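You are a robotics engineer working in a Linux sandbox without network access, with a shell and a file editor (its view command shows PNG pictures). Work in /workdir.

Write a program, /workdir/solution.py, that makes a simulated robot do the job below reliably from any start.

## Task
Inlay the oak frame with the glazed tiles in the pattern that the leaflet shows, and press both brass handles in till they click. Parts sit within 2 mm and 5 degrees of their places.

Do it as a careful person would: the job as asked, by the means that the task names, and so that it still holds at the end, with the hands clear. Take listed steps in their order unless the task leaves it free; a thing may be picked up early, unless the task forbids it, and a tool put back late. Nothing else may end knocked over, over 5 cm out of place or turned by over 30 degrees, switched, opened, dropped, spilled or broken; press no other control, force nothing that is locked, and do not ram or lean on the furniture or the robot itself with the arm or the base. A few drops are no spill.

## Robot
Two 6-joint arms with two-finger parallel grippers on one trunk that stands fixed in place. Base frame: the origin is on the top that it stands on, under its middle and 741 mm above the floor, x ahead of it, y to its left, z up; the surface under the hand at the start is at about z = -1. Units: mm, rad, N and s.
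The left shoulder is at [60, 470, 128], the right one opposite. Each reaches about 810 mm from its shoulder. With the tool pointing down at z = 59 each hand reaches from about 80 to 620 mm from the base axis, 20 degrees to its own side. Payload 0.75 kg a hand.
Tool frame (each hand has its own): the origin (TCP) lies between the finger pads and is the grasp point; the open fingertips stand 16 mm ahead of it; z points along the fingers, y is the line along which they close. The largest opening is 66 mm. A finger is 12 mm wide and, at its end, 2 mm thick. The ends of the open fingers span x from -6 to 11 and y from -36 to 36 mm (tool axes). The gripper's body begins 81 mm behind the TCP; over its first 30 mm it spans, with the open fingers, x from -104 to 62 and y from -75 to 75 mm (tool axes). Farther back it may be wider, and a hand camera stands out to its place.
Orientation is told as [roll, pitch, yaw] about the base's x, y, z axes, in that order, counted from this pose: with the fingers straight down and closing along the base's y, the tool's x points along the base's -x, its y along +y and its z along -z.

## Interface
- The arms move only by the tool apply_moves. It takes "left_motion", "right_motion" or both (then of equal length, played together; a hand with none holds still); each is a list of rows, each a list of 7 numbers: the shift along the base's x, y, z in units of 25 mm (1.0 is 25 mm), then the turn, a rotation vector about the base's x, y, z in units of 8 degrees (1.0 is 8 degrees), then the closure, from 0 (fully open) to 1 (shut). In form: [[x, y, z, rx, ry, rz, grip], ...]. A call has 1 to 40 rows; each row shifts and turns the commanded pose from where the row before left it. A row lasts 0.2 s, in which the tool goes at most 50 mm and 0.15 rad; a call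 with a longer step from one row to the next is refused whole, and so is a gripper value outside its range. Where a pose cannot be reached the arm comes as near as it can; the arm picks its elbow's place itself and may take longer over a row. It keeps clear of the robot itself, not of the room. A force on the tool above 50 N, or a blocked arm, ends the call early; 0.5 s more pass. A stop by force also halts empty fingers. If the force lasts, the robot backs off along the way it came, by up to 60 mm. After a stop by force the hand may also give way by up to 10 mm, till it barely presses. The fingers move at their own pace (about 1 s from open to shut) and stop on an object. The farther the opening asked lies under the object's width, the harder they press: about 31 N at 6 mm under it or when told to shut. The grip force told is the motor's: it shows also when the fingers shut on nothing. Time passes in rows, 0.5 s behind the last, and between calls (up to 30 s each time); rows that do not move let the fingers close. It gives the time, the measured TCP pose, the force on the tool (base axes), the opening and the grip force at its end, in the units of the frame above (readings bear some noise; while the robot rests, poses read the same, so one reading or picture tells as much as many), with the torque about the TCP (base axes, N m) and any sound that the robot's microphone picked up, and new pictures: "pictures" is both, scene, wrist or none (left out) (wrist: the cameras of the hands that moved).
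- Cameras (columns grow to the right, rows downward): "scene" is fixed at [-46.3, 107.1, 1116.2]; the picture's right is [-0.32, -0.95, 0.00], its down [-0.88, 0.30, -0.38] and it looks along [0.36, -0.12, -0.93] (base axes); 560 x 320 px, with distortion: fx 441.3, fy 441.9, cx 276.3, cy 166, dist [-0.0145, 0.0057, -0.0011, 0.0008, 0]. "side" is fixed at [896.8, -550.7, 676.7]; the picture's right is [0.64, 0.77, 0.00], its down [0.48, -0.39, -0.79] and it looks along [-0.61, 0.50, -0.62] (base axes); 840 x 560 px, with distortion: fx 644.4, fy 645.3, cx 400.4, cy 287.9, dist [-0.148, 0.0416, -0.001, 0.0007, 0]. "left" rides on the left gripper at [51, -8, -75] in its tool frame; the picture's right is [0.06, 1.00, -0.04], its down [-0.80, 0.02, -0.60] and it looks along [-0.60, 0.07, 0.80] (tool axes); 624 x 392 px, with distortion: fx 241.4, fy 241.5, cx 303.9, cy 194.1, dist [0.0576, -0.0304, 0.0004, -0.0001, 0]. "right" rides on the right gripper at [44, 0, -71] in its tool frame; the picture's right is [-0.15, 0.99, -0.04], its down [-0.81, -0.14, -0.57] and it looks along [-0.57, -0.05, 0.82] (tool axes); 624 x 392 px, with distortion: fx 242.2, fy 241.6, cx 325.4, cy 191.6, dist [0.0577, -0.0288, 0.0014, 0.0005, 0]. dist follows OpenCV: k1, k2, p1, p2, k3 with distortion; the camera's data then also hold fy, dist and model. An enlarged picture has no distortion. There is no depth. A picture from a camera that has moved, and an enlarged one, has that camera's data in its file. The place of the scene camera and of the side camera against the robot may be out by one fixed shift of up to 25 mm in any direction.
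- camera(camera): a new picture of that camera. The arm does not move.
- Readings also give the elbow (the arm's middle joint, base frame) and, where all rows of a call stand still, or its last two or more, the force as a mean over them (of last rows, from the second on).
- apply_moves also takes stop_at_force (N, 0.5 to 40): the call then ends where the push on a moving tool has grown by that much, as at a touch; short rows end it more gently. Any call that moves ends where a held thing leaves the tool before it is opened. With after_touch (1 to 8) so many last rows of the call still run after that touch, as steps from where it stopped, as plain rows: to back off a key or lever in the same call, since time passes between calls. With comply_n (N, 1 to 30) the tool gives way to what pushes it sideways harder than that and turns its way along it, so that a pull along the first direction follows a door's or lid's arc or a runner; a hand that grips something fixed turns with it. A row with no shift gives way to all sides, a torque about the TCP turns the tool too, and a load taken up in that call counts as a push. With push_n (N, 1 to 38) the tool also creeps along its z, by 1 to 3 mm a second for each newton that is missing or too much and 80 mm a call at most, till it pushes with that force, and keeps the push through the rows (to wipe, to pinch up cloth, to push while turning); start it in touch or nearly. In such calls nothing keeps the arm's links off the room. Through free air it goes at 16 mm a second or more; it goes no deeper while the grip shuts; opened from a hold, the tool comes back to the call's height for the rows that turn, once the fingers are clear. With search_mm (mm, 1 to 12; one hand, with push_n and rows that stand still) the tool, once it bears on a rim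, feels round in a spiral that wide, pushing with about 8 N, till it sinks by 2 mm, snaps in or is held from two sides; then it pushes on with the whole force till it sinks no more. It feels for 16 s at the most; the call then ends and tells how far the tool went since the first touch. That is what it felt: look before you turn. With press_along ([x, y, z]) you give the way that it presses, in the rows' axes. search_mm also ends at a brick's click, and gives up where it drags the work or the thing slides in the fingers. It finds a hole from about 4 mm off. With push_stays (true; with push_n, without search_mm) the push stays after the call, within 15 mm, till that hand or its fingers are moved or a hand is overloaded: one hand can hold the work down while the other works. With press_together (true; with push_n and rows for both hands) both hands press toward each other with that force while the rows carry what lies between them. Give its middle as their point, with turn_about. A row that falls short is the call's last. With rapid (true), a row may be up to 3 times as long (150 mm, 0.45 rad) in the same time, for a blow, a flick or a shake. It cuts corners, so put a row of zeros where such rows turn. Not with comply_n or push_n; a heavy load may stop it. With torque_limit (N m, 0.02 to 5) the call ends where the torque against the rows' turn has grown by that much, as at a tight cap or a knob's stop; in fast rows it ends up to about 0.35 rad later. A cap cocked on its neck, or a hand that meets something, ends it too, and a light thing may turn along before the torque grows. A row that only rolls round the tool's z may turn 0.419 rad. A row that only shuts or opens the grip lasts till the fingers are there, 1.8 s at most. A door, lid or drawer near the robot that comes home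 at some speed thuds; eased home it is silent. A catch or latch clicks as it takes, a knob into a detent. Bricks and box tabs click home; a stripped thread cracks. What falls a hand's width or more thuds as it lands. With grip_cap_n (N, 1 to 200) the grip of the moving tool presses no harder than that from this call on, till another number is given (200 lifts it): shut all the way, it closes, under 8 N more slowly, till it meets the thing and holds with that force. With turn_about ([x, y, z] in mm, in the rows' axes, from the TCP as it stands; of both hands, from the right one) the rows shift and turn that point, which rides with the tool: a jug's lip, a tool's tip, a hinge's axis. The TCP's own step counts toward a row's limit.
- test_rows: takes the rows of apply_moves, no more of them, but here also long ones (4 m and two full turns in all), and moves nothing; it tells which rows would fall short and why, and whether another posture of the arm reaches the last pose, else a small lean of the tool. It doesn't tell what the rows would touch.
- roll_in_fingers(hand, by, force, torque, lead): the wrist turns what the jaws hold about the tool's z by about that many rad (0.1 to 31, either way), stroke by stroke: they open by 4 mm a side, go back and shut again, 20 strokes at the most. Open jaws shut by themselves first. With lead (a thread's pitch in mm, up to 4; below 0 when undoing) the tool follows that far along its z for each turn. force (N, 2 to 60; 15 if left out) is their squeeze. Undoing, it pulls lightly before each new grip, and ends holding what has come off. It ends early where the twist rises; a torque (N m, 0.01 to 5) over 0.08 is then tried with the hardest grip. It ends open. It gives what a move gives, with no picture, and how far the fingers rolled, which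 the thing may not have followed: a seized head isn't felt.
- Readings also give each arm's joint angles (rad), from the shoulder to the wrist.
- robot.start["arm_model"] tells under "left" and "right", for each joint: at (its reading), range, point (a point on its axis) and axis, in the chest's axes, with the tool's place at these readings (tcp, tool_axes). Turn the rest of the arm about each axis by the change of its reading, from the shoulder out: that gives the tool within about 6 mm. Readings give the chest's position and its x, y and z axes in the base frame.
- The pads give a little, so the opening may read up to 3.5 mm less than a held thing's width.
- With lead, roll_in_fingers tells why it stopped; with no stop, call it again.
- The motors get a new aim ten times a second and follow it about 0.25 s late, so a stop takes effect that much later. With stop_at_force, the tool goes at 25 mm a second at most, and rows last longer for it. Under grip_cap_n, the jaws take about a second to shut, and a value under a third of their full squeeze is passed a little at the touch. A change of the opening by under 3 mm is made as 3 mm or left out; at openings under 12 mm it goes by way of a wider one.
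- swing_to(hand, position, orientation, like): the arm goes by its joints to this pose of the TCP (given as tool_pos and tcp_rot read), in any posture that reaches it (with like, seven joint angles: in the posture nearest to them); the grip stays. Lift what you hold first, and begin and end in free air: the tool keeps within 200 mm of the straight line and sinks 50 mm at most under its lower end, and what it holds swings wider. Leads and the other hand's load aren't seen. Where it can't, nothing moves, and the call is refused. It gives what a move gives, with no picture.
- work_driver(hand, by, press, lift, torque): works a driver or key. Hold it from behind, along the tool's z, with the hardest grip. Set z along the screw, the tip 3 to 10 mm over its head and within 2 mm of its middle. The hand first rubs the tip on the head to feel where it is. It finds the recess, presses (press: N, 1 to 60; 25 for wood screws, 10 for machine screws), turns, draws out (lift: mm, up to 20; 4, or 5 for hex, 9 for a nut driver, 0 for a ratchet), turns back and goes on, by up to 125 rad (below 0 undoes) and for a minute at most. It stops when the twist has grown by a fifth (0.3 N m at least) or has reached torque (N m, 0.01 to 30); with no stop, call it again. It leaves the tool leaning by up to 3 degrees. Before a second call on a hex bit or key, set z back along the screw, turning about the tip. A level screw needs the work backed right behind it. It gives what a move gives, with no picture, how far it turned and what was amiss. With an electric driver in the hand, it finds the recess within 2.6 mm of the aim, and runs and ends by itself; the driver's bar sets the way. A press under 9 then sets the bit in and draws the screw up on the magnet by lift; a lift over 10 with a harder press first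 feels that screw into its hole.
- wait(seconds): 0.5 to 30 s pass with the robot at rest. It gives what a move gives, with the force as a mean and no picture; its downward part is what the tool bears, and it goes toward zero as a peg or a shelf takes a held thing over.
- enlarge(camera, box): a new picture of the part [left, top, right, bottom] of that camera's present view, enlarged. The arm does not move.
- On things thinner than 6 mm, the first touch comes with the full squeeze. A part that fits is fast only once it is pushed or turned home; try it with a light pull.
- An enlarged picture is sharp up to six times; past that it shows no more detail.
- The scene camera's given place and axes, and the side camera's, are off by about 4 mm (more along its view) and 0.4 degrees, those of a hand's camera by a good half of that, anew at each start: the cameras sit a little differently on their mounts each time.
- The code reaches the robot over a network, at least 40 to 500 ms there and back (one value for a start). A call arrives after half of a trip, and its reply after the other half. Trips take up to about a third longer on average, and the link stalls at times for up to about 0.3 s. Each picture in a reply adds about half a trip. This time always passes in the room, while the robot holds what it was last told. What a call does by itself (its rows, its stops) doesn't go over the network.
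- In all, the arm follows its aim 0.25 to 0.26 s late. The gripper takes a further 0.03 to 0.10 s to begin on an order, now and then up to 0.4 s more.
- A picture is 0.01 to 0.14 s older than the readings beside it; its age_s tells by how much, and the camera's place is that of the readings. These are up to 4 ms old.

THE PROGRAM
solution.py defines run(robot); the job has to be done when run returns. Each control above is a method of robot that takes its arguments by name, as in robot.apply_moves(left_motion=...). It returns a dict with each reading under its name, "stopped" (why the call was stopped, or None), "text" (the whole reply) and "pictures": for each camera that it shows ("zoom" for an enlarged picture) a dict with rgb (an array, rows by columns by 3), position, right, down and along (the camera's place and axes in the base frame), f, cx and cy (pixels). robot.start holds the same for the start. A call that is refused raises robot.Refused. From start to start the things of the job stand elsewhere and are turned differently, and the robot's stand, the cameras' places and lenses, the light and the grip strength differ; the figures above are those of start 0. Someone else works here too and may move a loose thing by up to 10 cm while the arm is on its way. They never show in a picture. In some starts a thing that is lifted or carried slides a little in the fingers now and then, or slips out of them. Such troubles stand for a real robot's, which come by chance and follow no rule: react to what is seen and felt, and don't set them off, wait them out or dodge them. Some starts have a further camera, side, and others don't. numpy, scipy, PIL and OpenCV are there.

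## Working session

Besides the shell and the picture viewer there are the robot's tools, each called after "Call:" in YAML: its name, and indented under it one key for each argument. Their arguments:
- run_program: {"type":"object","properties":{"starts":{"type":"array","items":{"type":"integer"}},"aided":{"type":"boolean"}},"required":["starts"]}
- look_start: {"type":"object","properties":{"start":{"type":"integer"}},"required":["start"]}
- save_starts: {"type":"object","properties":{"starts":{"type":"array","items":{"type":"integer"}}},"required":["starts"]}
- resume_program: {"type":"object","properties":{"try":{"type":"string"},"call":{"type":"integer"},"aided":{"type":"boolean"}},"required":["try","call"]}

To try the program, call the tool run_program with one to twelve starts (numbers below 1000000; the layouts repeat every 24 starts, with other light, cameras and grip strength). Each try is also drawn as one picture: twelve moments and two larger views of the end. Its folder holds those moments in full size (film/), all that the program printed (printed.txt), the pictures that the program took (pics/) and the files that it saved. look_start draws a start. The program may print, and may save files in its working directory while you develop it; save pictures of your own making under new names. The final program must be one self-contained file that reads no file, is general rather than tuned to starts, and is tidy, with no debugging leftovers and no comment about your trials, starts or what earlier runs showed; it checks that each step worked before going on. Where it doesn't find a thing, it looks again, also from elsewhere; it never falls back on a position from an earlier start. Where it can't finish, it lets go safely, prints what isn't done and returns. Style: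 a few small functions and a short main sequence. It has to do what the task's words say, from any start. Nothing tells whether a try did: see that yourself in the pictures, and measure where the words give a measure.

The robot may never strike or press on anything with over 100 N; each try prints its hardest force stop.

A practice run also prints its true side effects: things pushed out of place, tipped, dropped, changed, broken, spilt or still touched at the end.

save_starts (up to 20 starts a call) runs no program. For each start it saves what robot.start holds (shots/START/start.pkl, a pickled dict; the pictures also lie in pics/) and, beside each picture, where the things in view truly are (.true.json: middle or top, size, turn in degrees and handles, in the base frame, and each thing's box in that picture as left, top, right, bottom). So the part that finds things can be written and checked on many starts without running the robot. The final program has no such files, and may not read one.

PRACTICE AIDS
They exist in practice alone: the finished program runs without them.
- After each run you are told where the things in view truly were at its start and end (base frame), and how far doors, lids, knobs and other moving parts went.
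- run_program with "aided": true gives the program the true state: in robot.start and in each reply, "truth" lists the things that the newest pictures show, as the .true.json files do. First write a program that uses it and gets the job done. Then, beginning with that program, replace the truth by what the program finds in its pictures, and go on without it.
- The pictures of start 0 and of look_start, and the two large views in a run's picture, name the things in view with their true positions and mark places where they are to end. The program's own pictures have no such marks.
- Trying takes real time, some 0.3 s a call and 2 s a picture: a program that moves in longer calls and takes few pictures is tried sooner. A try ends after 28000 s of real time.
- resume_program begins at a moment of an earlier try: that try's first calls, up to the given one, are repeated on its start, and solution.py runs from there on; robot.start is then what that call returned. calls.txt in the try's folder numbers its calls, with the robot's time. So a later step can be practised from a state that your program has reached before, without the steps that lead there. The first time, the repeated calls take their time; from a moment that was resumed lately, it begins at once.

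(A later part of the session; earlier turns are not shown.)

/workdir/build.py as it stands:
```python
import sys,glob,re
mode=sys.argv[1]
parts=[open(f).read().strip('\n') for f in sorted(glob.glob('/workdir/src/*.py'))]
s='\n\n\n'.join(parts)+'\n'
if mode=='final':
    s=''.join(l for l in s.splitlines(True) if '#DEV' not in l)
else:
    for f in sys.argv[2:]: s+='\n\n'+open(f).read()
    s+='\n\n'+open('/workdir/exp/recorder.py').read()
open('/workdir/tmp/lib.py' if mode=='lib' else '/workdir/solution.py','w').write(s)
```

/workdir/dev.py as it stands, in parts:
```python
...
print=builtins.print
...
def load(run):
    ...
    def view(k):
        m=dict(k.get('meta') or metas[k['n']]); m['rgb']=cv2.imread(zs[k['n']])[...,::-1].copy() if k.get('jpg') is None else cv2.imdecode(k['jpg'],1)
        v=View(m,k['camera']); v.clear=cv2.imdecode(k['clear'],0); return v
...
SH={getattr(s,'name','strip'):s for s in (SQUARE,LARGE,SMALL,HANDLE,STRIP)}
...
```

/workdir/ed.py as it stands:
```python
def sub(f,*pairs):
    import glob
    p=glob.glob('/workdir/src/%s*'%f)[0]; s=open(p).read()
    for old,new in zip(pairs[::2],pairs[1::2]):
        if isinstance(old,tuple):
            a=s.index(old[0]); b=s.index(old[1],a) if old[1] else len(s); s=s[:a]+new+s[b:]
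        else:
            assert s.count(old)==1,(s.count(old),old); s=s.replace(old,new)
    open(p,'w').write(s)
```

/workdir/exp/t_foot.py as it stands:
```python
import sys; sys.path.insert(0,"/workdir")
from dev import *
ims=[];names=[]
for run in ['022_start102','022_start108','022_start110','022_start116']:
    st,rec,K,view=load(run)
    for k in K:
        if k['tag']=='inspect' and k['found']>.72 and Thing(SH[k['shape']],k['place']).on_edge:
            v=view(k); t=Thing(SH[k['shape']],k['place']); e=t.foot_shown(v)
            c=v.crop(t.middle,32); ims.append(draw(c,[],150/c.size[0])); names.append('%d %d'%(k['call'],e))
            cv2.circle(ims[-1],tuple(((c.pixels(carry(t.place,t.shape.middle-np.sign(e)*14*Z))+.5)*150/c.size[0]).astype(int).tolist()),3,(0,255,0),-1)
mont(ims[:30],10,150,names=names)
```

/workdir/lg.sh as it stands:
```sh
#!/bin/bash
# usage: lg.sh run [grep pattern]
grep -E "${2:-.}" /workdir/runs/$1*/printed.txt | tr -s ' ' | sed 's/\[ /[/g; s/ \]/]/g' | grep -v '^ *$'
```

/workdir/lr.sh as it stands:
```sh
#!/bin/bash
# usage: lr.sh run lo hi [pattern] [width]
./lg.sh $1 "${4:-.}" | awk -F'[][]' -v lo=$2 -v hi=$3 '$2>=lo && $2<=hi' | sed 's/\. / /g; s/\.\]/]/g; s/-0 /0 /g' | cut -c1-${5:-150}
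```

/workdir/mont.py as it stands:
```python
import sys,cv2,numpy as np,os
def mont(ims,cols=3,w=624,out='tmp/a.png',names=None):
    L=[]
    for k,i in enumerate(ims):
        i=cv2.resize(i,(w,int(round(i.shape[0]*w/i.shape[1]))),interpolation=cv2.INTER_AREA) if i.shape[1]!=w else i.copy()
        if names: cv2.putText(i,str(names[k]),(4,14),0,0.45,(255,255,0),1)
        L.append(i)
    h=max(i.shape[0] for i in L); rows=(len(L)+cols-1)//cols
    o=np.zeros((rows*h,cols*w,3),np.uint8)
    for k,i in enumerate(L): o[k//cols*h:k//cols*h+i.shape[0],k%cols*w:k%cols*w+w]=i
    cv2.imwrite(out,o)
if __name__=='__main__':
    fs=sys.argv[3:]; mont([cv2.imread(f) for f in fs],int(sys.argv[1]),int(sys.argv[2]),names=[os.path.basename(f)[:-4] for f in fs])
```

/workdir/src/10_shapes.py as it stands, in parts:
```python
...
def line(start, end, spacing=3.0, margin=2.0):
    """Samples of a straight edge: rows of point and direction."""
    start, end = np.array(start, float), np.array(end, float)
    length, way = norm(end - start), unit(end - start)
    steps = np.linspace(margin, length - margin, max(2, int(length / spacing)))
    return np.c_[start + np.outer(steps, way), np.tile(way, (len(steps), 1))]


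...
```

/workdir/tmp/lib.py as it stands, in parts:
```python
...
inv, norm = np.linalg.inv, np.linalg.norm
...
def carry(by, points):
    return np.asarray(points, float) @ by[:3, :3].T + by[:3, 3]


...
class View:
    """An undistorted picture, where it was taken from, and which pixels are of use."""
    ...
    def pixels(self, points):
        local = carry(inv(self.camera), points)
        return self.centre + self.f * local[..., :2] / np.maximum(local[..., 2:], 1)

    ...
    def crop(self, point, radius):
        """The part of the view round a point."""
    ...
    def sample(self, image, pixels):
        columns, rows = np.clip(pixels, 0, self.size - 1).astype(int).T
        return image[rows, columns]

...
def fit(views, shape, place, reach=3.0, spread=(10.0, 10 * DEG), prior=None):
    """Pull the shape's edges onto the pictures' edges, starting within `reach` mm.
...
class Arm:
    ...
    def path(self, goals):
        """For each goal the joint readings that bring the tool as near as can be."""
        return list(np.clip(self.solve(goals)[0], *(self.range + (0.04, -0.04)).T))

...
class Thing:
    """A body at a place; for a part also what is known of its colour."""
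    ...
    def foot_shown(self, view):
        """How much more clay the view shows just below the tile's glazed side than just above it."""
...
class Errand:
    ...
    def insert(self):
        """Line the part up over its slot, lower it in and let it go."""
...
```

```bash
cd /workdir && cat src/80_errand*
```

```text
# ---------------------------------------------------------------- moving one part

class Errand:
    """One part's move from where it lies to one of the slots, or to a stop on the way."""

    def __init__(self, worker, part, slots, failures):
        self.worker, self.bench, self.part, self.shape = worker, worker.bench, part, part.shape
        self.slots, self.failures = slots, failures
        self.arm = self.plan = self.origin = None
        self.held = None                # the part's pose in the tool frame while it is gripped

    def inspect(self, trust=False):
        """Find the part again from close by; with `trust` it keeps its attitude if that still fits."""
        part, view = self.part, self.arm.look([self.part.middle], 70)
        prior = part.place #DEV
        view.blockers = self.bench.around(part)
        place, found = fit([view], self.shape, part.place, 4, (3, 3, 1, 2 * DEG, 2 * DEG, 3 * DEG))
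        if not trust or found < 0.72:
            bare = copy(view)
            bare.blockers, bare.known = [], [thing for thing in self.bench.loose if thing is not part and thing.shape is part.shape]
            guesses = [thing.place for thing in [part] + recognise(bare, [self.shape], self.bench.under(part.middle), 28)[:3]]
            place, found = best_fit([view], self.shape, guesses, reach=4)
        keep('inspect', view, shape=self.shape.name, place=place, prior=prior, found=found); free = part.nearest(place) #DEV
        seen = Thing(self.shape, part.nearest(place))
        seen.note_colour(view)
        if found + min(0, seen.likeness(view)) < 0.72 - 0.025 * self.failures or self.bench.is_laid(seen):
            raise Trouble(f"a {self.shape.name} is not where it was seen")
        part.place, part.tint, part.seen_close = seen.place, part.tint * (1 if part.seen_close else 0.6), True
        part.note_colour(view)
        if self.shape is not HANDLE:
            part.note_face(view)
        self.bench.put_right(part, view)
        print('  inspect', self.arm.name[0], round(found, 2), p6(part.place), d6(part.place, free), view.tint(part.core)) #DEV

    def look_from(self, turns):
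        """Inspect the part along the z of one of these turns, with the hand that gets there best."""
        spots = [pose(self.part.middle) @ turn @ pose(distance * Z) for distance, turn in product((62, 80, 105), turns)]
        self.arm, tool = easiest(self.worker.arms, self.bench.obstacles(), spots, OPEN)
        self.worker.reach(self.arm, tool, OPEN)
        self.inspect()

    def look_over(self):
        """Take a first close look: from above, and at a slant if it is a tile on its edge."""
        if not self.part.on_edge:
            self.look_from([yawed(50 * self.failures + yaw) for yaw in range(0, 180, 90 if self.failures else 20)])
        if self.part.on_edge:
            across = turned(heading(self.part.place[:, 2]) * Z) @ yawed(90 + 180 * self.failures)
            self.look_from([across @ turned(slant * DEG * X) for slant in (35, 25, -35, -25)])

    def draw_out(self):
        """Slide a part that can't be gripped where it lies into the open."""
        shift = way_out(self.bench, self.part)
        self.worker.slide(self.part, shift)
        self.part.place = pose(shift) @ self.part.place
        self.look_over()

    def approach(self):
        """Plan the move and bring the hand over the part, till the plan stands the look from there."""
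        for leeway in range(1, 7):
            self.plan = plan = plan_move(self.worker.arms, self.bench, self.part, self.slots, self.failures)
            if plan is None:
                self.draw_out()
                continue
            over = self.part.place @ plan.grasp @ pose(-45 * Z)
            if plan.arm is self.arm and abs(self.arm.path([over])[0] - self.arm.joints).max() < 0.4:
                return
            self.arm, planned = plan.arm, self.part.place
            self.worker.reach(self.arm, over, plan.width + plan.leeway)
            self.inspect(trust=self.part.on_edge)
            if max(self.part.misfit(planned)) < leeway:
                return
        raise Trouble(f"no grasp of the {self.shape.name} was found")

    def look_again(self, spread):
        view = self.arm.look(self.part.corners, 10)
        view.blockers = self.bench.around(self.part)
        prior = self.part.place; keep('again', view, shape=self.shape.name, place=prior) #DEV
        self.part.place, _ = track([view], self.shape, self.part.place, spread)
        self.part.note_colour(view)
        KEEP[-1].update(place=self.part.place, prior=prior); print('  again', d6(inv(self.arm.pose) @ prior, inv(self.arm.pose) @ self.part.place)) #DEV

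    def pick(self):
        """Grip the part and lift it."""
        arm, plan, part = self.arm, self.plan, self.part
        arm.opening = plan.width + plan.leeway
        arm.move(part.place @ plan.grasp @ pose(-17 * Z), 14)
        self.look_again((1.5, 1.5, 0.3, *self.shape.play[3:]))
        tool = part.place @ plan.grasp
        arm.settle(tool @ pose(-13 * Z), 1.3, 5)
        arm.move(tool @ pose(-0.7 * Z), 4)
        arm.settle(tool, 0.7, 6)
        held, miss = inv(arm.pose) @ part.place, (inv(tool) @ arm.pose)[:3, 3]
        if norm(miss) < 3:
            arm.grip(max(0, plan.width - 9))
        print('  gripped', miss, arm.width, plan.width, arm.force) #DEV
        if not -4 < arm.width - plan.width < 2.5:
            self.let_go(10)
            raise Trouble(f"the {self.shape.name} was not gripped well")
        twist = between(inv(plan.grasp), held)
        self.held = moved(held, np.r_[0, plan.aside - (held @ plan.grasp)[1, 3], 0, -twist[3], 0, -twist[5]])
        self.origin = arm.pose
        self.bench.loose.remove(part)
        arm.move(raised(arm.pose, 25))
        self.worker.forget_sounds()
        part.place = arm.pose @ self.held
        self.look_again(self.shape.play)
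        self.held = inv(arm.pose) @ part.place

    def bring(self, goal):
        self.worker.go(self.arm, goal @ inv(self.held), [carry(self.held, self.shape.corners)])

    def let_go(self, gap=6):
        self.held = None
        self.arm.grip(min(OPEN, self.plan.width + gap))
        self.arm.move(self.arm.pose @ pose(-28 * Z))

    def give_up(self):
        """Forget the part; if it is still in the hand, set it down where it was taken, or failing that right below."""
        arm = self.arm
        self.bench.loose = [thing for thing in self.bench.loose if thing is not self.part]
        self.bench.failed += [self.part] * (self.origin is None)
        if self.held is not None:
            arm.anchor()
        if self.held is not None and arm.width > self.plan.width - 5:
            lowest = min(carry(arm.pose @ self.held, self.shape.corners), key=lambda corner: corner[2])
            spot, self.origin = self.origin, pose(self.bench.under(lowest) - lowest) @ arm.pose
            arm.move(raised(arm.pose, 15))
            self.bring(raised(spot, 8) @ self.held)
            arm.settle(raised(spot, 2), 1.2, 3)
            self.let_go()

    def measure(self, held):
        """See where the held part is against the frame; gives its pose from the tool, as the arm reckons that."""
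        arm, part = self.arm, self.part
        part.place = arm.pose @ held
        views = self.worker.frame_views(arm, part)
        tool = views[0].camera @ inv(arm.mount)
        part.place, shifted = track(views, self.shape, tool @ self.held, self.shape.play)
        keep('measure', place=part.place); print('   measure', d6(self.plan.goal, part.place), 'held', d6(self.held, inv(tool) @ part.place), self.worker.note) #DEV
        if shifted:
            self.held = inv(tool) @ part.place
        part.note_colour(views[0])
        if part.colour != self.plan.slot.colour:
            raise Trouble(f"the {self.shape.name} is not {self.plan.slot.colour} after all")
        return inv(arm.pose) @ part.place

    def steer(self, goal, held, within, tries):
        tool = goal @ inv(held)
        if room(self.bench.obstacles(), tool, BODY) < 0:
            raise Trouble(f"the {self.shape.name} has turned too far in the fingers")
        self.arm.settle(tool, within, tries, carry(held, self.shape.corners))

    def align(self, goal, within, held):
        """Bring the held part to the goal by sight."""
        for attempt in range(8):
            self.steer(goal, held, 0.7 * within, 12)
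            held = self.measure(held)
            if np.less(self.part.misfit(goal), (within, within + 1)).all():
                return held
            if attempt and max(self.part.misfit(goal)) > 4:
                break
            within += 0.07
        raise Trouble(f"the {self.shape.name} could not be lined up")

    def lowest(self, held):
        """How far over the goal the part has to be let go for the opening fingers to touch nothing."""
        heights = np.arange(2.5, 14, 0.5)
        tools = np.array([raised(self.plan.goal, height) @ inv(held) for height in heights])
        return heights[np.minimum(room(self.bench.obstacles(), tools, fingers(self.plan.width + 6)), 1.2).argmax()]

    def insert(self):
        """Line the part up over its slot, lower it in and let it go."""
        arm, part, handle = self.arm, self.part, self.shape is HANDLE
        goal = self.plan.goal @ pose({LARGE: 0.5, SMALL: -0.5}.get(self.shape, 0) * Y)     # a little away from the rim
        self.bring(raised(goal, THICK + 6))
        self.worker.watch(self.worker.other(arm), goal[:3, 3])
        held = self.align(raised(goal, THICK + 4), 1.5, self.held)
        for _ in range(5):
            arm.move(raised(goal, RIM + 2.5) @ inv(held), 3)
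            held = self.align(raised(goal, RIM + 2.5), 0.8, held)
            low = raised(goal, 2.5 if handle else max(4.5, self.lowest(held)))
            arm.move(low @ inv(held), 2)
            self.steer(low, held, *((1.5, 2) if handle else (0.7, 6)))
            held = self.measure(held) if handle else held
            part.place = arm.pose @ held
            print('   lowered', np.round(part.misfit(low), 2), d6(goal, part.place), arm.force) #DEV
            if np.less(part.misfit(low), (3, 1.9) if handle else (0.95, 2)).all():
                self.let_go(14 if handle else 6)
                part.place = low if handle else self.plan.goal
                return
        raise Trouble(f"the {self.shape.name} did not go in")

    def set_down(self):
        """Leave the part at its stop; a tile that is tipped up is swept over onto its underside."""
        arm, goal = self.arm, raised(self.plan.goal, self.lowest(self.held))
        self.bring(raised(goal, 7))
        arm.settle(goal @ inv(self.held), 0.8, 8)
        if self.plan.width == THICK:
            arm.grip(THICK + 8)
            arm.move(pose(-35 * unit(goal[:3, 2] * (1, 1, 0))) @ arm.pose, 5)
        self.let_go(10)
        self.part.place, self.part.glazed = self.plan.goal, np.zeros(3)
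        if self.part.colour == "clay":
            self.part = Thing(self.shape, self.plan.goal)

    def do(self):
        self.look_over()
        slot = self.bench.slot_at(self.part)
        if self.part.colour not in (self.slots[0].colour, "clay"):
            return
        if slot in self.slots:
            self.worker.seat(self.part, slot)
            if slot.filled:
                return
        self.approach()
        self.pick()
        slot = self.plan.slot
        (self.insert if slot else self.set_down)()
        self.bench.loose.append(self.part)
        if slot:
            self.worker.seat(self.part, slot)
            if not slot.filled:
                raise Trouble(f"the {slot} did not go home")


def choose(bench, slot, failures):
    """The loose part to try next for this kind of slot."""
    parts = [part for part in bench.loose if part.shape is slot.shape and part.colour == slot.colour]
    parts = parts or [part for part in bench.loose if part.shape is slot.shape and not part.seen_close]
    if parts:
        parts.sort(key=lambda part: (part.colour != "white", not part.seen_close, bench.frame.distance(part.middle)))
        return parts[failures // 3 % len(parts)]
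    parts = [part for part in bench.doubtful if part.shape is slot.shape]
    if not parts:
        raise Trouble(f"no {slot.colour} {slot.shape.name} was found")
    part = max(parts, key=lambda part: part.score + 0.15 * (part.colour == slot.colour))
    bench.doubtful.remove(part)
    bench.loose.append(part)
    return part


def persist(robot, step):
    """Do the step, at the third attempt if need be."""
    for _ in range(2):
        try:
            return step()
        except (Trouble, robot.Refused) as trouble:
            print("Trying again:", trouble)
            print('TROUBLE', trouble, [f.name for f in traceback.extract_tb(trouble.__traceback__)][1:]) #DEV
    return step()


def fill(robot, worker, colour, shape):
    """Fill the slots of one step of the leaflet; after any trouble, tidy up and look afresh."""
    bench, failures = worker.bench, 0
    for _ in range(40):
        slots, errand = [slot for slot in bench.slots if (slot.colour, slot.shape, slot.filled) == (colour, shape, False)], None
        if not slots or failures > 7:
            return
        try:
            errand = Errand(worker, choose(bench, slots[0], failures), slots, failures)
            print('NEXT', slots[0].colour, slots[0].shape.name, p6(errand.part.place), errand.part.tint) #DEV
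            errand.do()
            failures *= not any(slot.filled for slot in slots)
        except (Trouble, robot.Refused) as trouble:
            print("Trying again:", trouble)
            print('TROUBLE', str(trouble)[:100], [f.name for f in traceback.extract_tb(trouble.__traceback__)][2:]) #DEV
            failures += 1
            TROUBLES.append(1); assert len(TROUBLES) < MAXT #DEV
            if errand:
                persist(robot, errand.give_up)
            if not errand or failures % 3 == 0:
                bench.loose = []
            persist(robot, worker.take_stock)


def do_steps(robot, worker, steps):
    """Do these steps of the leaflet, and again what a last look finds undone."""
    shapes = [shape for _, shape, _ in steps]
    persist(robot, worker.take_stock)
    for _ in range(3):
        for colour, shape, _ in steps:
            fill(robot, worker, colour, shape)
        persist(robot, worker.check)
        if all(slot.filled for slot in worker.bench.slots if slot.shape in shapes):
            return


def run(robot):
    worker = None
    try:
        worker = persist(robot, lambda: Worker(robot))
        STEPS[:FIRST] = [] #DEV
        do_steps(robot, worker, STEPS[:-1])
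        do_steps(robot, worker, STEPS)
        persist(robot, worker.stand_clear)
    except (Trouble, robot.Refused) as trouble:
        print("Stopped:", trouble)
    undone = [str(slot) for slot in worker.bench.slots if not slot.filled] if worker else ["the whole job"]
    print("Not done: " + ", ".join(undone) if undone else "All tiles are laid and both handles are in.")
    if worker: keep('end', worker.scene.look(worker.scene_pose, worker.bench.frame.corners, 20), frame=worker.bench.frame.place) #DEV
FIRST, MAXT, TROUBLES = 0, 16, [] #DEV
```

```bash
cd /workdir && cat dev.py | head -80; OMP_NUM_THREADS=1 python3 exp/t_foot.py; ls runs | tail -40
```

```text
import os,sys,glob,json,pickle,cv2,numpy as np
os.system('cd /workdir && python3 build.py lib')
exec(open('/workdir/tmp/lib.py').read())
print=builtins.print
from mont import mont
def load(run):
    d=glob.glob('/workdir/runs/%s*'%run)[0]
    start,rec,keep=pickle.load(open(d+'/rec.pkl','rb'))
    zs=sorted(glob.glob(d+'/pics/*zoom.png'),key=lambda f:int(os.path.basename(f).split('_')[0]))
    metas=[r[2]['pictures']['zoom'] for r in rec if isinstance(r[2],dict) and 'zoom' in r[2].get('pictures',{})]
    def view(k):
        m=dict(k.get('meta') or metas[k['n']]); m['rgb']=cv2.imread(zs[k['n']])[...,::-1].copy() if k.get('jpg') is None else cv2.imdecode(k['jpg'],1)
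        v=View(m,k['camera']); v.clear=cv2.imdecode(k['clear'],0); return v
    return start,rec,keep,view
def draw(v,items=(),s=1,col=(255,255,0)):
    im=cv2.resize(v.rgb[...,::-1],None,fx=s,fy=s,interpolation=cv2.INTER_CUBIC)
    for shape,place in items:
        for u in v.outline(shape,place)[1]: cv2.circle(im,tuple(int(round(x)) for x in (u+.5)*s-.5),1,col,-1)
    return im
def p6(T): return np.r_[T[:3,3],Rotation.from_matrix(T[:3,:3]).as_euler('xyz',degrees=True)].round(1)
class Replay:
    class Refused(Exception): pass
    def __init__(s,run):
        d=glob.glob('/workdir/runs/%s*'%run)[0]; s.start,s.rec,s.keep=pickle.load(open(d+'/rec.pkl','rb')); s.i=0
        s.zs=sorted(glob.glob(d+'/pics/*zoom.png'),key=lambda f:int(os.path.basename(f).split('_')[0]))
    def __getattr__(s,name):
        def call(**kw):
            while s.rec[s.i][0]!=name: s.i+=1
            r=s.rec[s.i][2]; s.i+=1
            if 'zoom' in r.get('pictures',{}): z=r['pictures']['zoom']; z['rgb']=cv2.imread(s.zs[z['n']])[...,::-1].copy()
            return r
        return call
def undist(w,camera,s=1.5):
    H,W=w['rgb'].shape[:2]
    m1,m2=cv2.initUndistortRectifyMap(np.array([[w['f'],0,w['cx']-.5],[0,w['fy'],w['cy']-.5],[0,0,1]]),np.array(w['dist']),None,np.array([[w['f']*s,0,w['cx']*s-.5],[0,w['f']*s,w['cy']*s-.5],[0,0,1]]),(int(W*s),int(H*s)),cv2.CV_32FC1)
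    return View(dict(rgb=cv2.remap(w['rgb'],m1,m2,cv2.INTER_CUBIC),f=w['f']*s,cx=w['cx']*s,cy=w['cy']*s),camera)
def toolpose(r,h): return pose(r[h+'_tool_pos'],Rotation.from_euler('xyz',r[h+'_tcp_rot']).as_rotvec())@DOWN
def topview(v,z,x=(-60,760),y=(-620,620),s=1.):
    xs=np.arange(x[1],x[0],-1/s); ys=np.arange(y[1],y[0],-1/s)
    P=np.stack([*np.meshgrid(xs,ys,indexing='ij'),np.full((len(xs),len(ys)),z)],-1)
    return cv2.remap(v.rgb[...,::-1].copy(),v.pixels(P).astype(np.float32),None,cv2.INTER_LINEAR)
SH={getattr(s,'name','strip'):s for s in (SQUARE,LARGE,SMALL,HANDLE,STRIP)}
def shots(run,lo,hi,r=60,w=400):
    """crops with overlays of the kept close views between two call numbers; r>100 shows the wide views instead"""
    st,rec,K,view=load(run); ims=[];names=[]
    for i,k in enumerate(K):
        if not lo<=k['call']<=hi or k['camera'] is None: continue
        v=view(k)
        if 'shape' not in k:
            if r>100 and 'frame' in k: c=v if k['tag']=='wide' else v.crop(k['frame'][:3,3],r); ims.append(draw(c,[(FRAME,k['frame'])]*(k['tag']=='wide'),w/c.size[0])); names.append('%d %s'%(k['call'],k['tag']))
            continue
        sh=SH[k['shape']]
        if k['tag']=='close':
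            m=[q for q in K[i:i+3] if q['tag']=='measure']; pl=m[0]['place'] if m else k['part']
        else: pl=k['place']
        c=v.crop(carry(pl,sh.middle),r); s=w/c.size[0]; im=draw(c,[(sh,pl)],s)
        ims.append(im[:w]); names.append('%d %s'%(k['call'],k['tag']))
    return ims,names
def state(run,call):
    """arms and bench as of the last stock-taking before this call"""
    st,rec,K,view=load(run); R=Replay(run); arms=[Arm(R,'left'),Arm(R,'right')]
    r=[q[2] for q in rec[:call] if isinstance(q[2],dict) and 'left_tool_pos' in q[2]][-1]
    for a in arms: a.zero,a.mount=K[0]['arms'][a.name]; a.read(r)
    scans=[k for k in K if k['tag']=='scan' and k['call']<=call]
    b=Bench(K[0]['frame'],view(scans[0])); b.frame.place=scans[-1]['frame']
    for s,f in zip(b.slots,[k for k in K if 'filled' in k and k['call']<=call][-1]['filled']): s.filled=f
    for n,p,t,s in [k for k in K if k['tag']=='stock' and k['call']<=call][-1]['loose']:
        b.loose.append(Thing(SH[n],p)); b.loose[-1].tint=t; b.loose[-1].score=s
    return arms,b
016_start25
016_start26
016_start29
016_start31
017_start24
017_start25
017_start29
017_start31
018_start24
019_start24
020_start72
020_start73
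020_start75
020_start77
020_start80
020_start81
020_start85
020_start91
021_start100
021_start101
021_start102
021_start103
021_start106
021_start107
021_start108
021_start110
021_start115
021_start116
021_start119
021_start98
022_start101
022_start102
022_start103
022_start107
022_start108
022_start110
022_start111
022_start112
022_start113
022_start116
```

View /workdir/tmp/a.png

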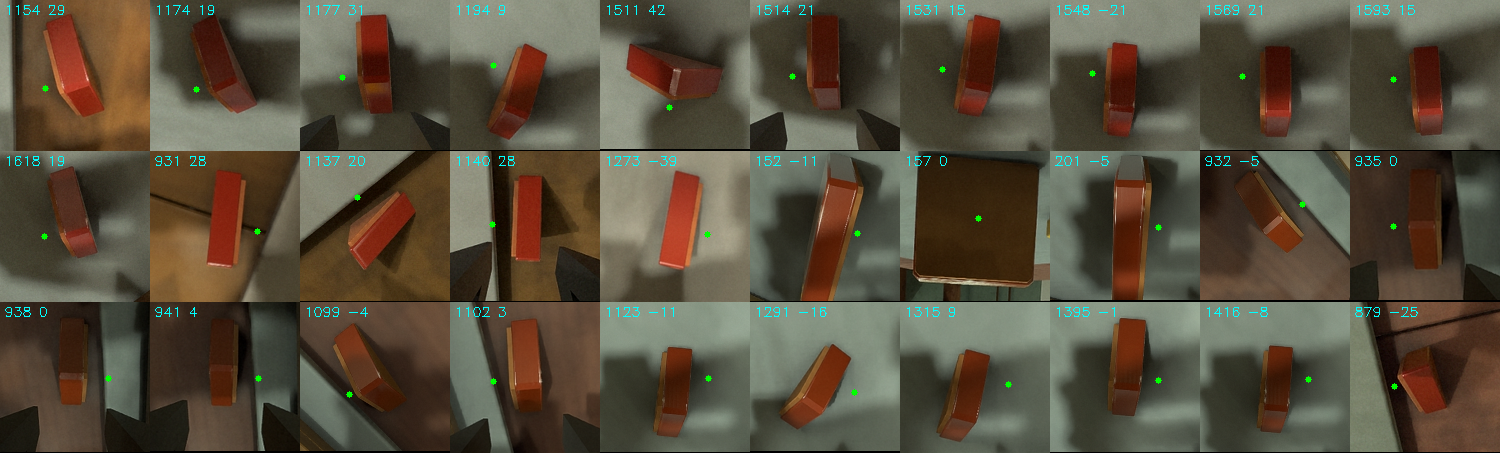

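```bash
cd /workdir && cat > exp/t_foot2.py <<'E'
import sys; sys.path.insert(0,"/workdir")
from dev import *
out=[]
for run in ['021_start108','021_start116','021_start119','022_start102','022_start108','022_start110','022_start116']:
    try: st,rec,K,view=load(run)
    except Exception as e: print(run,e); continue
    for k in K:
        if k['tag']=='inspect' and k.get('found',1)>.72 and Thing(SH[k['shape']],k['place']).on_edge:
            v=view(k); t=Thing(SH[k['shape']],k['place'])
            c=v.crop(t.middle,45)
            out.append((run[-3:],k['call'],k['shape'],k['place'],dict(rgb=c.rgb.copy(),f=c.f,cx=c.centre[0]+.5,cy=c.centre[1]+.5),c.camera))
pickle.dump(out,open('tmp/foot.pkl','wb')); print(len(out))
E
OMP_NUM_THREADS=1 python3 exp/t_foot2.py
cat > exp/t_foot3.py <<'E'
import sys; sys.path.insert(0,"/workdir")
from dev import *
out=pickle.load(open('tmp/foot.pkl','rb')); ims=[];names=[]
for i,(run,call,sh,place,pic,cam) in enumerate(out):
    v=View(pic,cam); t=Thing(SH[sh],place)
    t.place,f=fit([v],t.shape,t.place,3)
    start, end, _ = max(t.shape.sides, key=lambda side: side[2] @ (inv(t.place) @ v.camera)[:3, 3])
    heights = 7.4 + np.arange(-12, 12.1, 0.2)
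    points = carry(t.place, line(start, end, .3, 5)[:, :3] + heights[:, None, None] * Z)
    im=v.sample(v.rgb, v.pixels(points))[...,::-1]
    im=cv2.resize(im,(121,80)); im=np.uint8(np.clip(im*(200/np.quantile(im,.97)),0,255))
    im[-8:,[34,86]]=(0,255,0)
    ims.append(im); names.append('%d %s'%(i,run))
mont(ims,12,121,names=names)
E
OMP_NUM_THREADS=1 python3 exp/t_foot3.py
```

```text
35
```

View /workdir/tmp/a.png

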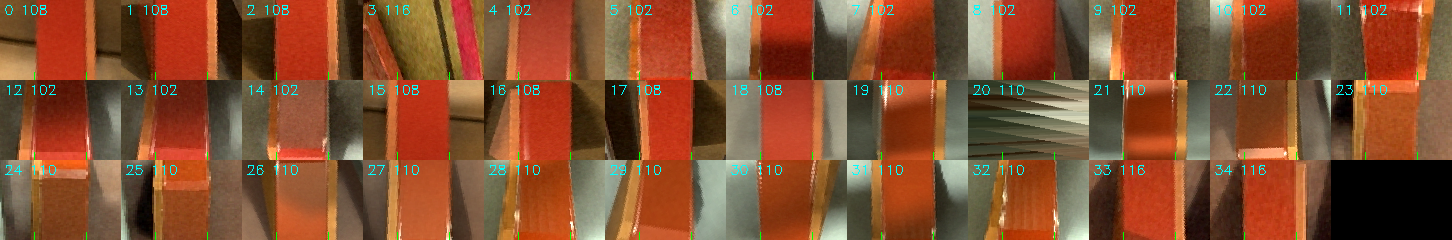

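```bash
cd /workdir && cat > exp/t_foot4.py <<'E'
import sys; sys.path.insert(0,"/workdir")
from dev import *
out=pickle.load(open('tmp/foot.pkl','rb'))
lab='RRR-LLLLLLLRLLLLLLRR-RRLLLRLLLRLLRR'
S=[]
for l,(run,call,sh,place,pic,cam) in zip(lab,out):
    if l=='-': continue
    v=View(pic,cam); t=Thing(SH[sh],place)
    start, end, _ = max(t.shape.sides, key=lambda side: side[2] @ (inv(t.place) @ v.camera)[:3, 3])
    heights = 7.4 + np.arange(-12, 12.1, 0.5)
    points = carry(t.place, line(start, end, 1, 5)[:, :3] + heights[:, None, None] * Z)
    S.append((1 if l=='L' else -1, np.float32(v.sample(v.values, v.pixels(points))).T/200))
F={'g-b':lambda r,g,b:g-b,'log g/b':lambda r,g,b:100*np.log(g/b),'r+g-2b':lambda r,g,b:(r+g-2*b)/2,'g-b-.1r':lambda r,g,b:1.1*g-b-.1*r,'g-b-.2r':lambda r,g,b:1.2*g-b-.2*r,'g-.8b':lambda r,g,b:g-.8*b,'min':lambda r,g,b:np.minimum(r-g,1.5*(g-b))}
for n,f in F.items():
  for nb in ('max','mean'):
    res=[]
    for l,(r,g,b) in S:
        c=f(r,g,b); s=c[5:-5]-(np.maximum(c[:-10],c[10:]) if nb=='max' else (c[:-10]+c[10:])/2)
        res.append(l*np.mean(s[:14].max(0)-s[-14:].max(0)))
    print(n,nb,np.round(res).astype(int).tolist())
E
OMP_NUM_THREADS=1 python3 exp/t_foot4.py
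```

```text
g-b max [17, 21, 19, 19, 11, 17, 14, 20, 14, 10, 15, 17, 17, 12, 18, 14, 18, 25, 17, 18, 15, 7, 7, 7, 12, 18, 10, 19, 12, 10, 9, 14, 12]
g-b mean [15, 24, 18, 18, 11, 16, 13, 19, 12, 9, 14, 16, 16, 10, 15, 15, 20, 25, 19, 19, 18, 10, 8, 10, 12, 18, 9, 13, 11, 9, 7, 16, 12]
log g/b max [6, -3, 0, 3, 28, 14, 6, 10, 10, 4, 20, 22, 23, 28, 5, 6, 1, 14, 8, 12, 7, 6, 7, 4, -8, 6, 11, 4, 11, 2, 10, -4, 1]
log g/b mean [6, -1, 1, 1, 28, 18, 2, 14, 13, 2, 19, 19, 21, 27, 5, 7, 1, 14, 11, 9, 7, 10, 9, 8, -6, 7, 4, -8, 2, -4, 5, -2, 3]
r+g-2b max [4, 7, 5, 9, 11, 8, 10, 14, 12, 5, 11, 11, 10, 13, 5, 10, 4, 11, 8, 9, 9, 1, 2, 1, 6, 5, 4, 7, 5, 1, 3, 4, 3]
r+g-2b mean [8, 17, 5, 13, 12, 8, 9, 21, 12, 6, 10, 9, 9, 12, 9, 2, 6, 11, 14, 12, 14, 5, 3, 6, 10, 5, 1, -5, 2, -2, 0, 9, 1]
g-b-.1r max [13, 24, 18, 16, 7, 13, 14, 13, 11, 10, 12, 15, 14, 9, 14, 13, 21, 23, 18, 19, 16, 8, 8, 8, 12, 20, 11, 20, 14, 13, 10, 14, 14]
g-b-.1r mean [11, 22, 17, 15, 9, 15, 13, 17, 12, 9, 13, 16, 16, 9, 12, 14, 19, 24, 19, 20, 18, 11, 9, 11, 12, 20, 10, 16, 13, 11, 9, 15, 14]
g-b-.2r max [9, 21, 14, 12, 5, 9, 10, 8, 8, 7, 9, 11, 11, 5, 9, 10, 18, 16, 18, 20, 17, 9, 10, 9, 11, 23, 12, 20, 14, 15, 11, 12, 14]
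g-b-.2r mean [7, 19, 13, 12, 7, 12, 13, 14, 10, 9, 11, 13, 12, 7, 7, 11, 15, 17, 18, 20, 19, 12, 10, 12, 10, 23, 12, 19, 14, 13, 10, 13, 15]
g-.8b max [20, 28, 24, 21, 3, 3, 14, 5, 9, 8, 11, 14, 14, 8, 21, 17, 24, 24, 16, 18, 17, 8, 9, 9, 13, 21, 12, 23, 14, 12, 8, 20, 16]
g-.8b mean [17, 31, 23, 20, 5, 8, 13, 14, 10, 8, 12, 15, 15, 5, 17, 16, 25, 24, 14, 16, 20, 12, 8, 14, 14, 19, 11, 19, 13, 9, 8, 20, 14]
min max [23, 31, 28, 27, 17, 27, 22, 31, 21, 15, 20, 25, 25, 18, 25, 23, 28, 38, 7, 4, 3, 1, 0, 2, 2, 5, -1, 4, 1, 2, -2, 21, 17]
min mean [26, 34, 29, 30, 18, 30, 21, 38, 22, 16, 20, 25, 24, 19, 27, 20, 30, 39, 11, 7, 6, 0, 0, 3, 4, 4, -4, -11, -4, -1, -6, 23, 17]
```

```bash
cd /workdir && python3 - <<'E'
from ed import sub
sub('50', '''        red, green, blue = np.float32(view.sample(view.rgb, view.pixels(points))).T
        clay = np.minimum(red - green, 1.5 * (green - blue)).mean(1)
        stripe = clay[5:-5] - (clay[:-10] + clay[10:]) / 2
        return stripe[:14].max() - stripe[-14:].max()
''','''        warmth = -np.diff(np.float32(view.sample(view.values, view.pixels(points))))
        stripe = (warmth[:, 5:-5] - np.maximum(warmth[:, :-10], warmth[:, 10:])).max(2)
        return np.mean(stripe[:, :14].max(1) - stripe[:, -14:].max(1))
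''', '''"""How much more clay the view shows just below the tile's glazed side than just above it."""''','''"""How much plainer a stripe of clay the view shows below the tile's glazed side than above it."""''')
E
cat > exp/t_foot4.py <<'E'
import sys; sys.path.insert(0,"/workdir")
from dev import *
out=pickle.load(open('tmp/foot.pkl','rb'))
lab='RRR-LLLLLLLRLLLLLLRR-RRLLLRLLLRLLRR'
print([int((1 if l=='L' else -1)*Thing(SH[sh],place).foot_shown(View(pic,cam))/200) for l,(run,call,sh,place,pic,cam) in zip(lab,out) if l!='-'])
E
OMP_NUM_THREADS=1 python3 exp/t_foot4.py; python3 sh.py 022_start110 200 536 1559 1628; cp tmp/a.png tmp/b.png; python3 sh.py 022_start116 200 1103; cat sh.py
```

```text
[15, 20, 18, 17, 10, 16, 13, 20, 13, 9, 13, 15, 15, 11, 16, 13, 17, 24, 17, 17, 14, 5, 5, 6, 10, 16, 8, 18, 11, 9, 6, 13, 11]
import sys; sys.path.insert(0,"/workdir")
from dev import *
a=sys.argv; r=float(a[2]); ims=[];names=[]
for q in a[3:]:
    lo,hi=(q.split('-')*2)[:2]; i,n=shots(a[1],int(lo),int(hi),r,380); ims+=i; names+=n
mont(ims,min(4,len(ims)),380,names=names)
```

View /workdir/tmp/b.png

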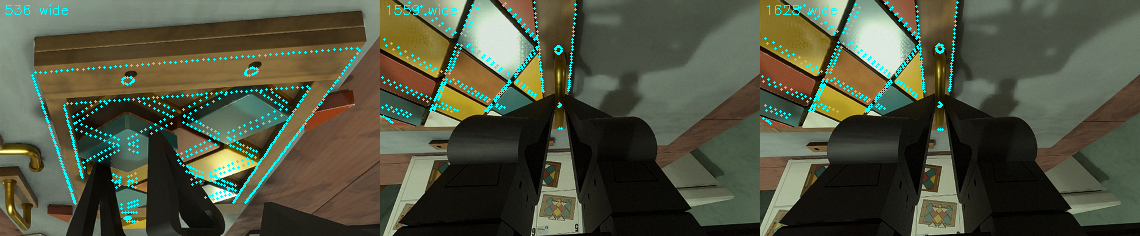

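```bash
cd /workdir && ./lr.sh 022_start110 490 575 '.' 210; echo; ./lr.sh 022_start110 1530 1640 '.' 200
```

```text
[492] lowered [1.43 0.78] [1 -1 6.4 -0.2 -0.3 -0] [1 -1.8 -0.3]
[503] track 0.99 0.99 [0 0 -0.1 -0.2 -0.1 -0.1]
[503] measure [0.1 0.1 11.2 0.3 0.1 -0.1] held [-0.3 -0.1 0.4 0 0 0.1] F0.89 [0.1 -0.3 0]|F0.97 [-2 -1 -0.2]
[505] lowered [0.39 0.72] [-0.3 0.2 6.3 0.1 -0.1 -0.1] [-1.8 1.8 -2.3]
[511] track 0.99 0.99 [0 0 0 0 0 -0]
[511] SEAT teal square at [76 -38] 0.64 0.47 [0.5 -0.4 0.3 0.2 -0.1 -0] F0.98 [0 -0.6 0.4]|F0.99 [-2 -1 -0.2]
[511] NEXT teal square [351.4 294.4 5.6 0 0 29] [-0.57 0.1]
[516] inspect l 0.99 [353.3 293.8 5.7 0 0 29.7] [0.4 0 -1.2 1.9 -1.3 0] [-0.48 0.1]
[516] plan 0 left cost 4.1 pick [353.9 292.9 28.8 0 -8 -60.3] [0 0 0] put [353.5 -61.2 37.7 0 -8 -45.9]
[519] inspect l 0.92 [352.3 294 5.6 0 0 29.7] [-0.3 0.3 0.4 1.2 1.8 0] [-0.35 0.11]
[519] plan 0 left cost 3.8 pick [352.9 293.1 28.7 0 -8 -60.3] [0 0 0] put [353.5 -61.2 37.7 0 -8 -45.9]
[521] track 0.96 0.94 [0.1 -0.2 -0.2 -0.5 0 -0.1]
[521] again [0 1.3 0.1 0 0 0.1]
[526] gripped [0 0.08 0.19] 49.5 50.0 [1 -0.5 0.3]
[528] track 0.81 0.87 [0 -0.2 -0.1 -0.1 0.7 0]
[528] again [0.1 -0.3 0.2 0 0 0]
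[536] Trying again: the frame is not where it was
[536] TROUBLE the frame is not where it was ['insert', 'align', 'measure', 'frame_views', 'correction']
[566] renew 0.83 [0.1 -0.1 0 0 0 -0]
[566] missing []
[566] NEXT teal square [352.4 294.9 5.6 0 0 29.3] [-0.56 0.11]
[569] inspect l 0.99 [353.2 294.9 5.7 0 0 30.3] [0.2 0.1 -0.4 1.3 -0.9 -0] [-0.49 0.1]
[569] plan 0 left cost 4.1 pick [353.8 294 28.8 0 -8 -59.7] [0 0 0] put [353.5 -61.2 37.7 0 -8 -45.9]
[572] inspect l 0.94 [353.8 294.6 5.6 0 0 29.9] [-0.3 0.3 0.4 1.2 1.4 -0] [-0.36 0.11]
[574] track 0.94 0.96 [0.2 -0.4 -0.8 -1 -0.2 0]
[574] again [0.3 0.3 0.2 0 0 0.2]

[1531] inspect l 0.9 [466.5 88.3 14.5 1.2 -1.4 90.7] [-0.1 0.1 0.2 0 0 0] [0.15 1.03]
[1531] plan 0 left cost 3.1 pick [467.3 84.1 51.6 -1.2 1.4 -89.3] [0 0 0] put [321.5 149.1 60.7 0 0 -0.9]
[1534] inspect l 0.74 [466.9 90.5 18.6 1.2 8.1 90.7] [-0.1 -2.6 -10.1 0 0 0] [0.14 0.96]
[1534] plan 0 left cost 2.8 pick [467.7 92.4 55.9 -1.2 -8.1 -89.3] [0 0 0] put [321.5 149.1 60.7 0 0 -0.9]
[1536] track 0.88 0.77 [0 -0.9 -2.7 -2.1 0 0]
[1536] again [-2.2 0.8 0.3 -0.4 0.1 0.3]
[1544] gripped [0.62 0.03 0.26] 7.8 8.7 [-0.3 0.1 0.4]
[1546] track 0.84 0.89 [-0.4 -0.4 -2.5 1.4 0.5 -0.3]
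[1546] again [-0.1 -0.6 2.9 1.1 1.6 -0.1]
[1555] track 0.95 0.94 [0 0 0 -0.1 0.3 0.1]
[1555] measure [-0.5 -0.2 16.4 -0.4 5.8 -0.2] held [0.2 -0.4 0.6 0.6 5.7 0.3] F0.86 [0.3 -0.4 0.2]|F0.99 [0 -0.3 -0.4]
[1559] Trying again: the frame is not where it was
[1559] TROUBLE the frame is not where it was ['insert', 'align', 'measure', 'frame_views', 'correction']
[1589] renew 0.73 [0.4 -0.2 0 0 0 -0]
[1589] missing []
[1589] NEXT brass handle [467.5 86.1 16.1 -1.8 3.7 88.8] [0.18 1.01]
[1592] inspect l 0.91 [466.4 87.5 14.3 1.3 -1.1 90.3] [0 0 0 0 0 0] [0.18 1.01]
[1592] plan 0 left cost 3.1 pick [467.3 83.5 51.4 -1.3 1.1 -89.7] [0 0 0] put [321.5 149.1 60.7 0 0 -0.9]
[1595] inspect l 0.76 [467.7 89.4 16.9 0.2 5.2 90.4] [-0.1 -2.5 -9.7 0 0 0] [0.13 0.92]
[1595] plan 0 left cost 2.8 pick [467.9 89.4 54.2 -0.2 -5.2 -89.6] [0 0 0] put [321.5 149.1 60.7 0 0 -0.9]
[1597] track 0.84 0.61 [0.1 -0.7 -3.1 -5.1 -0.3 0.1]
[1597] again [-1.8 0.4 0.2 -0.2 -0.1 0.1]
[1608] gripped [-1.19 0.06 -1.54] 7.8 8.7 [4.2 -2.5 0.3]
[1610] track 0.9 0.89 [-0.1 -0.2 -2.6 1.3 0.3 -0]
[1610] again [0.2 -0.2 0.4 0.8 0.1 -0.7]
[1619] track 0.96 0.95 [0 -0.2 0 -0.4 0.2 0.1]
[1619] measure [-0.1 0 15.1 -0.8 5.4 -0.5] held [0.2 -0.8 1.5 1 5.1 0.8] F0.80 [0.3 -0.2 0.2]|F0.99 [1.5 -1.6 -1.5]
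[1628] Trying again: the frame is not where it was
[1628] TROUBLE the frame is not where it was ['insert', 'align', 'measure', 'frame_views', 'correction']
```

```bash
cd /workdir && ./lr.sh 022_start116 1070 1135 '.' 200; ./lr.sh 022_start116 1215 1260 '.' 160
```

```text
[1076] track 0.98 0.95 [0 -0.1 0 -0.2 0.1 0]
[1076] SEAT brass handle at [133 0] 0.64 0.08 [0.3 0.3 0 0 0.1 0.4] F0.97 [-0.3 0.7 -0.6]|F0.97 [-1.9 -0.2 0.5]
[1076] NEXT brass handle [442.7 109.9 36.8 128.3 7 116.6] [0.26 1.08]
[1081] inspect l 0.88 [452.8 116.5 15.1 -1.4 3.9 119.1] [1.3 -1.1 -5.7 0 0 0] [0.21 1.09]
[1081] plan 0 left cost 3.9 pick [454.6 116.6 52.2 -14.6 -3.9 -60.9] [0 0 0] put [301.6 -87.6 59.3 -16 0 -1.6]
[1084] inspect l 0.87 [454.5 118.5 13.6 -0.6 -1.5 119.3] [0.1 -1.4 -3.1 0 0 0] [0.22 1.08]
[1084] plan 0 left cost 3.9 pick [458.4 115.8 50.3 -15.4 1.5 -60.7] [0 0 0] put [301.6 -87.6 59.3 -16 0 -1.6]
[1086] track 0.76 0.88 [-0.4 -0.9 -3 -0.5 -0.3 0]
[1086] again [-1.1 -1.2 3.6 0.6 0.7 0]
[1091] gripped [0.48 0.27 0.29] 7.5 8.7 [-3.5 2.6 3.1]
[1093] track 0.82 0.83 [0.1 0 0 -0.1 -0.3 -0]
[1093] again [-0.3 -0.3 -0.1 -0.8 0 -0]
[1103] Trying again: the frame is not where it was
[1103] TROUBLE the frame is not where it was ['insert', 'align', 'measure', 'frame_views', 'correction']
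[1133] renew 0.65 [0 0.5 0 0 0 0.1]
[1133] missing []
[1133] NEXT brass handle [446.2 114.9 19.1 95 0 -52.3] [0.24 1.1]
[1217] CHECK red square at [-38 0] 0.98 [1.6 0.9] [-0.3 1.5 -0.8 -0.1 -0.1 0]
[1217] CHECK red square at [38 0] 0.97 [2.6 1] [0.2 2.3 -1 -0.1 -0.1 0.4]
[1217] CHECK yellow square at [0 -38] 0.98 [1.8 1] [0.2 1.5 -1 0 0 -0.5]
[1217] CHECK yellow square at [0 38] 0.98 [1.9 1.2] [0.1 1.9 -1 -0.3 -0.1 -0]
[1217] CHECK teal square at [-76 -38] 0.94 [1.8 0.8] [0.3 1.6 -0.7 -0.1 0.1 -0.2]
[1217] CHECK teal square at [-76 38] 0.88 [1.2 0.6] [-0.8 0.8 -0.6 -0.1 0 0.1]
[1217] CHECK teal square at [76 -38] 0.37 [0.6 1] [-0.4 -0.3 0.6 0 0.7 0.3]
[1217] CHECK teal square at [76 38] 0.52 [0.6 0.5] [-0.4 -0.3 0.3 -0.3 -0.2 -0.2]
[1217] CHECK white large triangle at [-38 -58] 0.94 [1.9 0.9] [0 1.8 -0.7 0.4 -0.7 -0.2]
[1217] CHECK white large triangle at [-38 58] 0.93 [1.7 0.7] [0.7 1.3 -0.6 0.1 0.3 -0.3]
[1217] CHECK white large triangle at [38 -58] 0.7 [0.9 0.9] [-0.1 -0.7 0.5 0.4 -0.6 -0.2]
[1217] CHECK white large triangle at [38 58] 0.02 [1.7 1.1] [-1 1.1 -0.9 -0.3 -0.2 0.5]
[1217] CHECK yellow large triangle at [-96 0] 0.93 [1.7 0.8] [0.8 0.8 -0.5 -1.1 0.3 0.4]
[1217] CHECK yellow large triangle at [96 0] 0.92 [0.9 0.6] [-0.5 -0.4 0.3 0.6 0.2 0.3]
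[1217] CHECK red small triangle at [-104 -66] 0.96 [1 0.8] [-0.4 0.6 -0.4 0.7 -0.6 -0.7]
[1217] CHECK red small triangle at [-104 66] 0.95 [1.6 0.7] [-0.4 1.5 -0.4 0.4 0.6 0.2]
[1217] CHECK red small triangle at [104 -66] 0.76 [1 0.8] [-0.8 -0.4 0.4 -1.3 0.7 -0.3]
[1217] CHECK red small triangle at [104 66] 0.67 [0.5 0.7] [0.2 -0.4 0.4 -0.8 0.1 0]
[1217] CHECK brass handle at [-133 0] 0.98 [0.7 0.5] [0.1 -0.1 -0.3 -1.3 0.1 0.2]
[1217] CHECK brass handle at [133 0] 0.67 [1.5 0.3] [0 0.9 -0.2 0.9 0.1 0.8]
[1217] NEXT red square [303.2 83.3 12.6 -0.1 0 43.8] [0.52 0.24]
[1222] inspect l 0.98 [301.2 81.4 12.1 0.6 0 43.6] [0 0 0 0 0 0] [0.43 0.17]
[1228] track 0.88 0.83 [-0.2 -0.3 0 0.5 -0.5 0]
[1228] SEAT red square at [38 0] 1.03 0.28 [0.2 0.9 0.1 0.2 0.2 0.2] F0.76 [-2 0.3 0]|F0.80 [-1.7 0.1 -0.3]
[1228] Trying again: no teal square was found
[1228] TROUBLE no teal square was found []
[1251] renew 0.63 [0.1 0.6 0 0 0 0.1]
[1251] missing ['square']
[1258] missing ['square']
```

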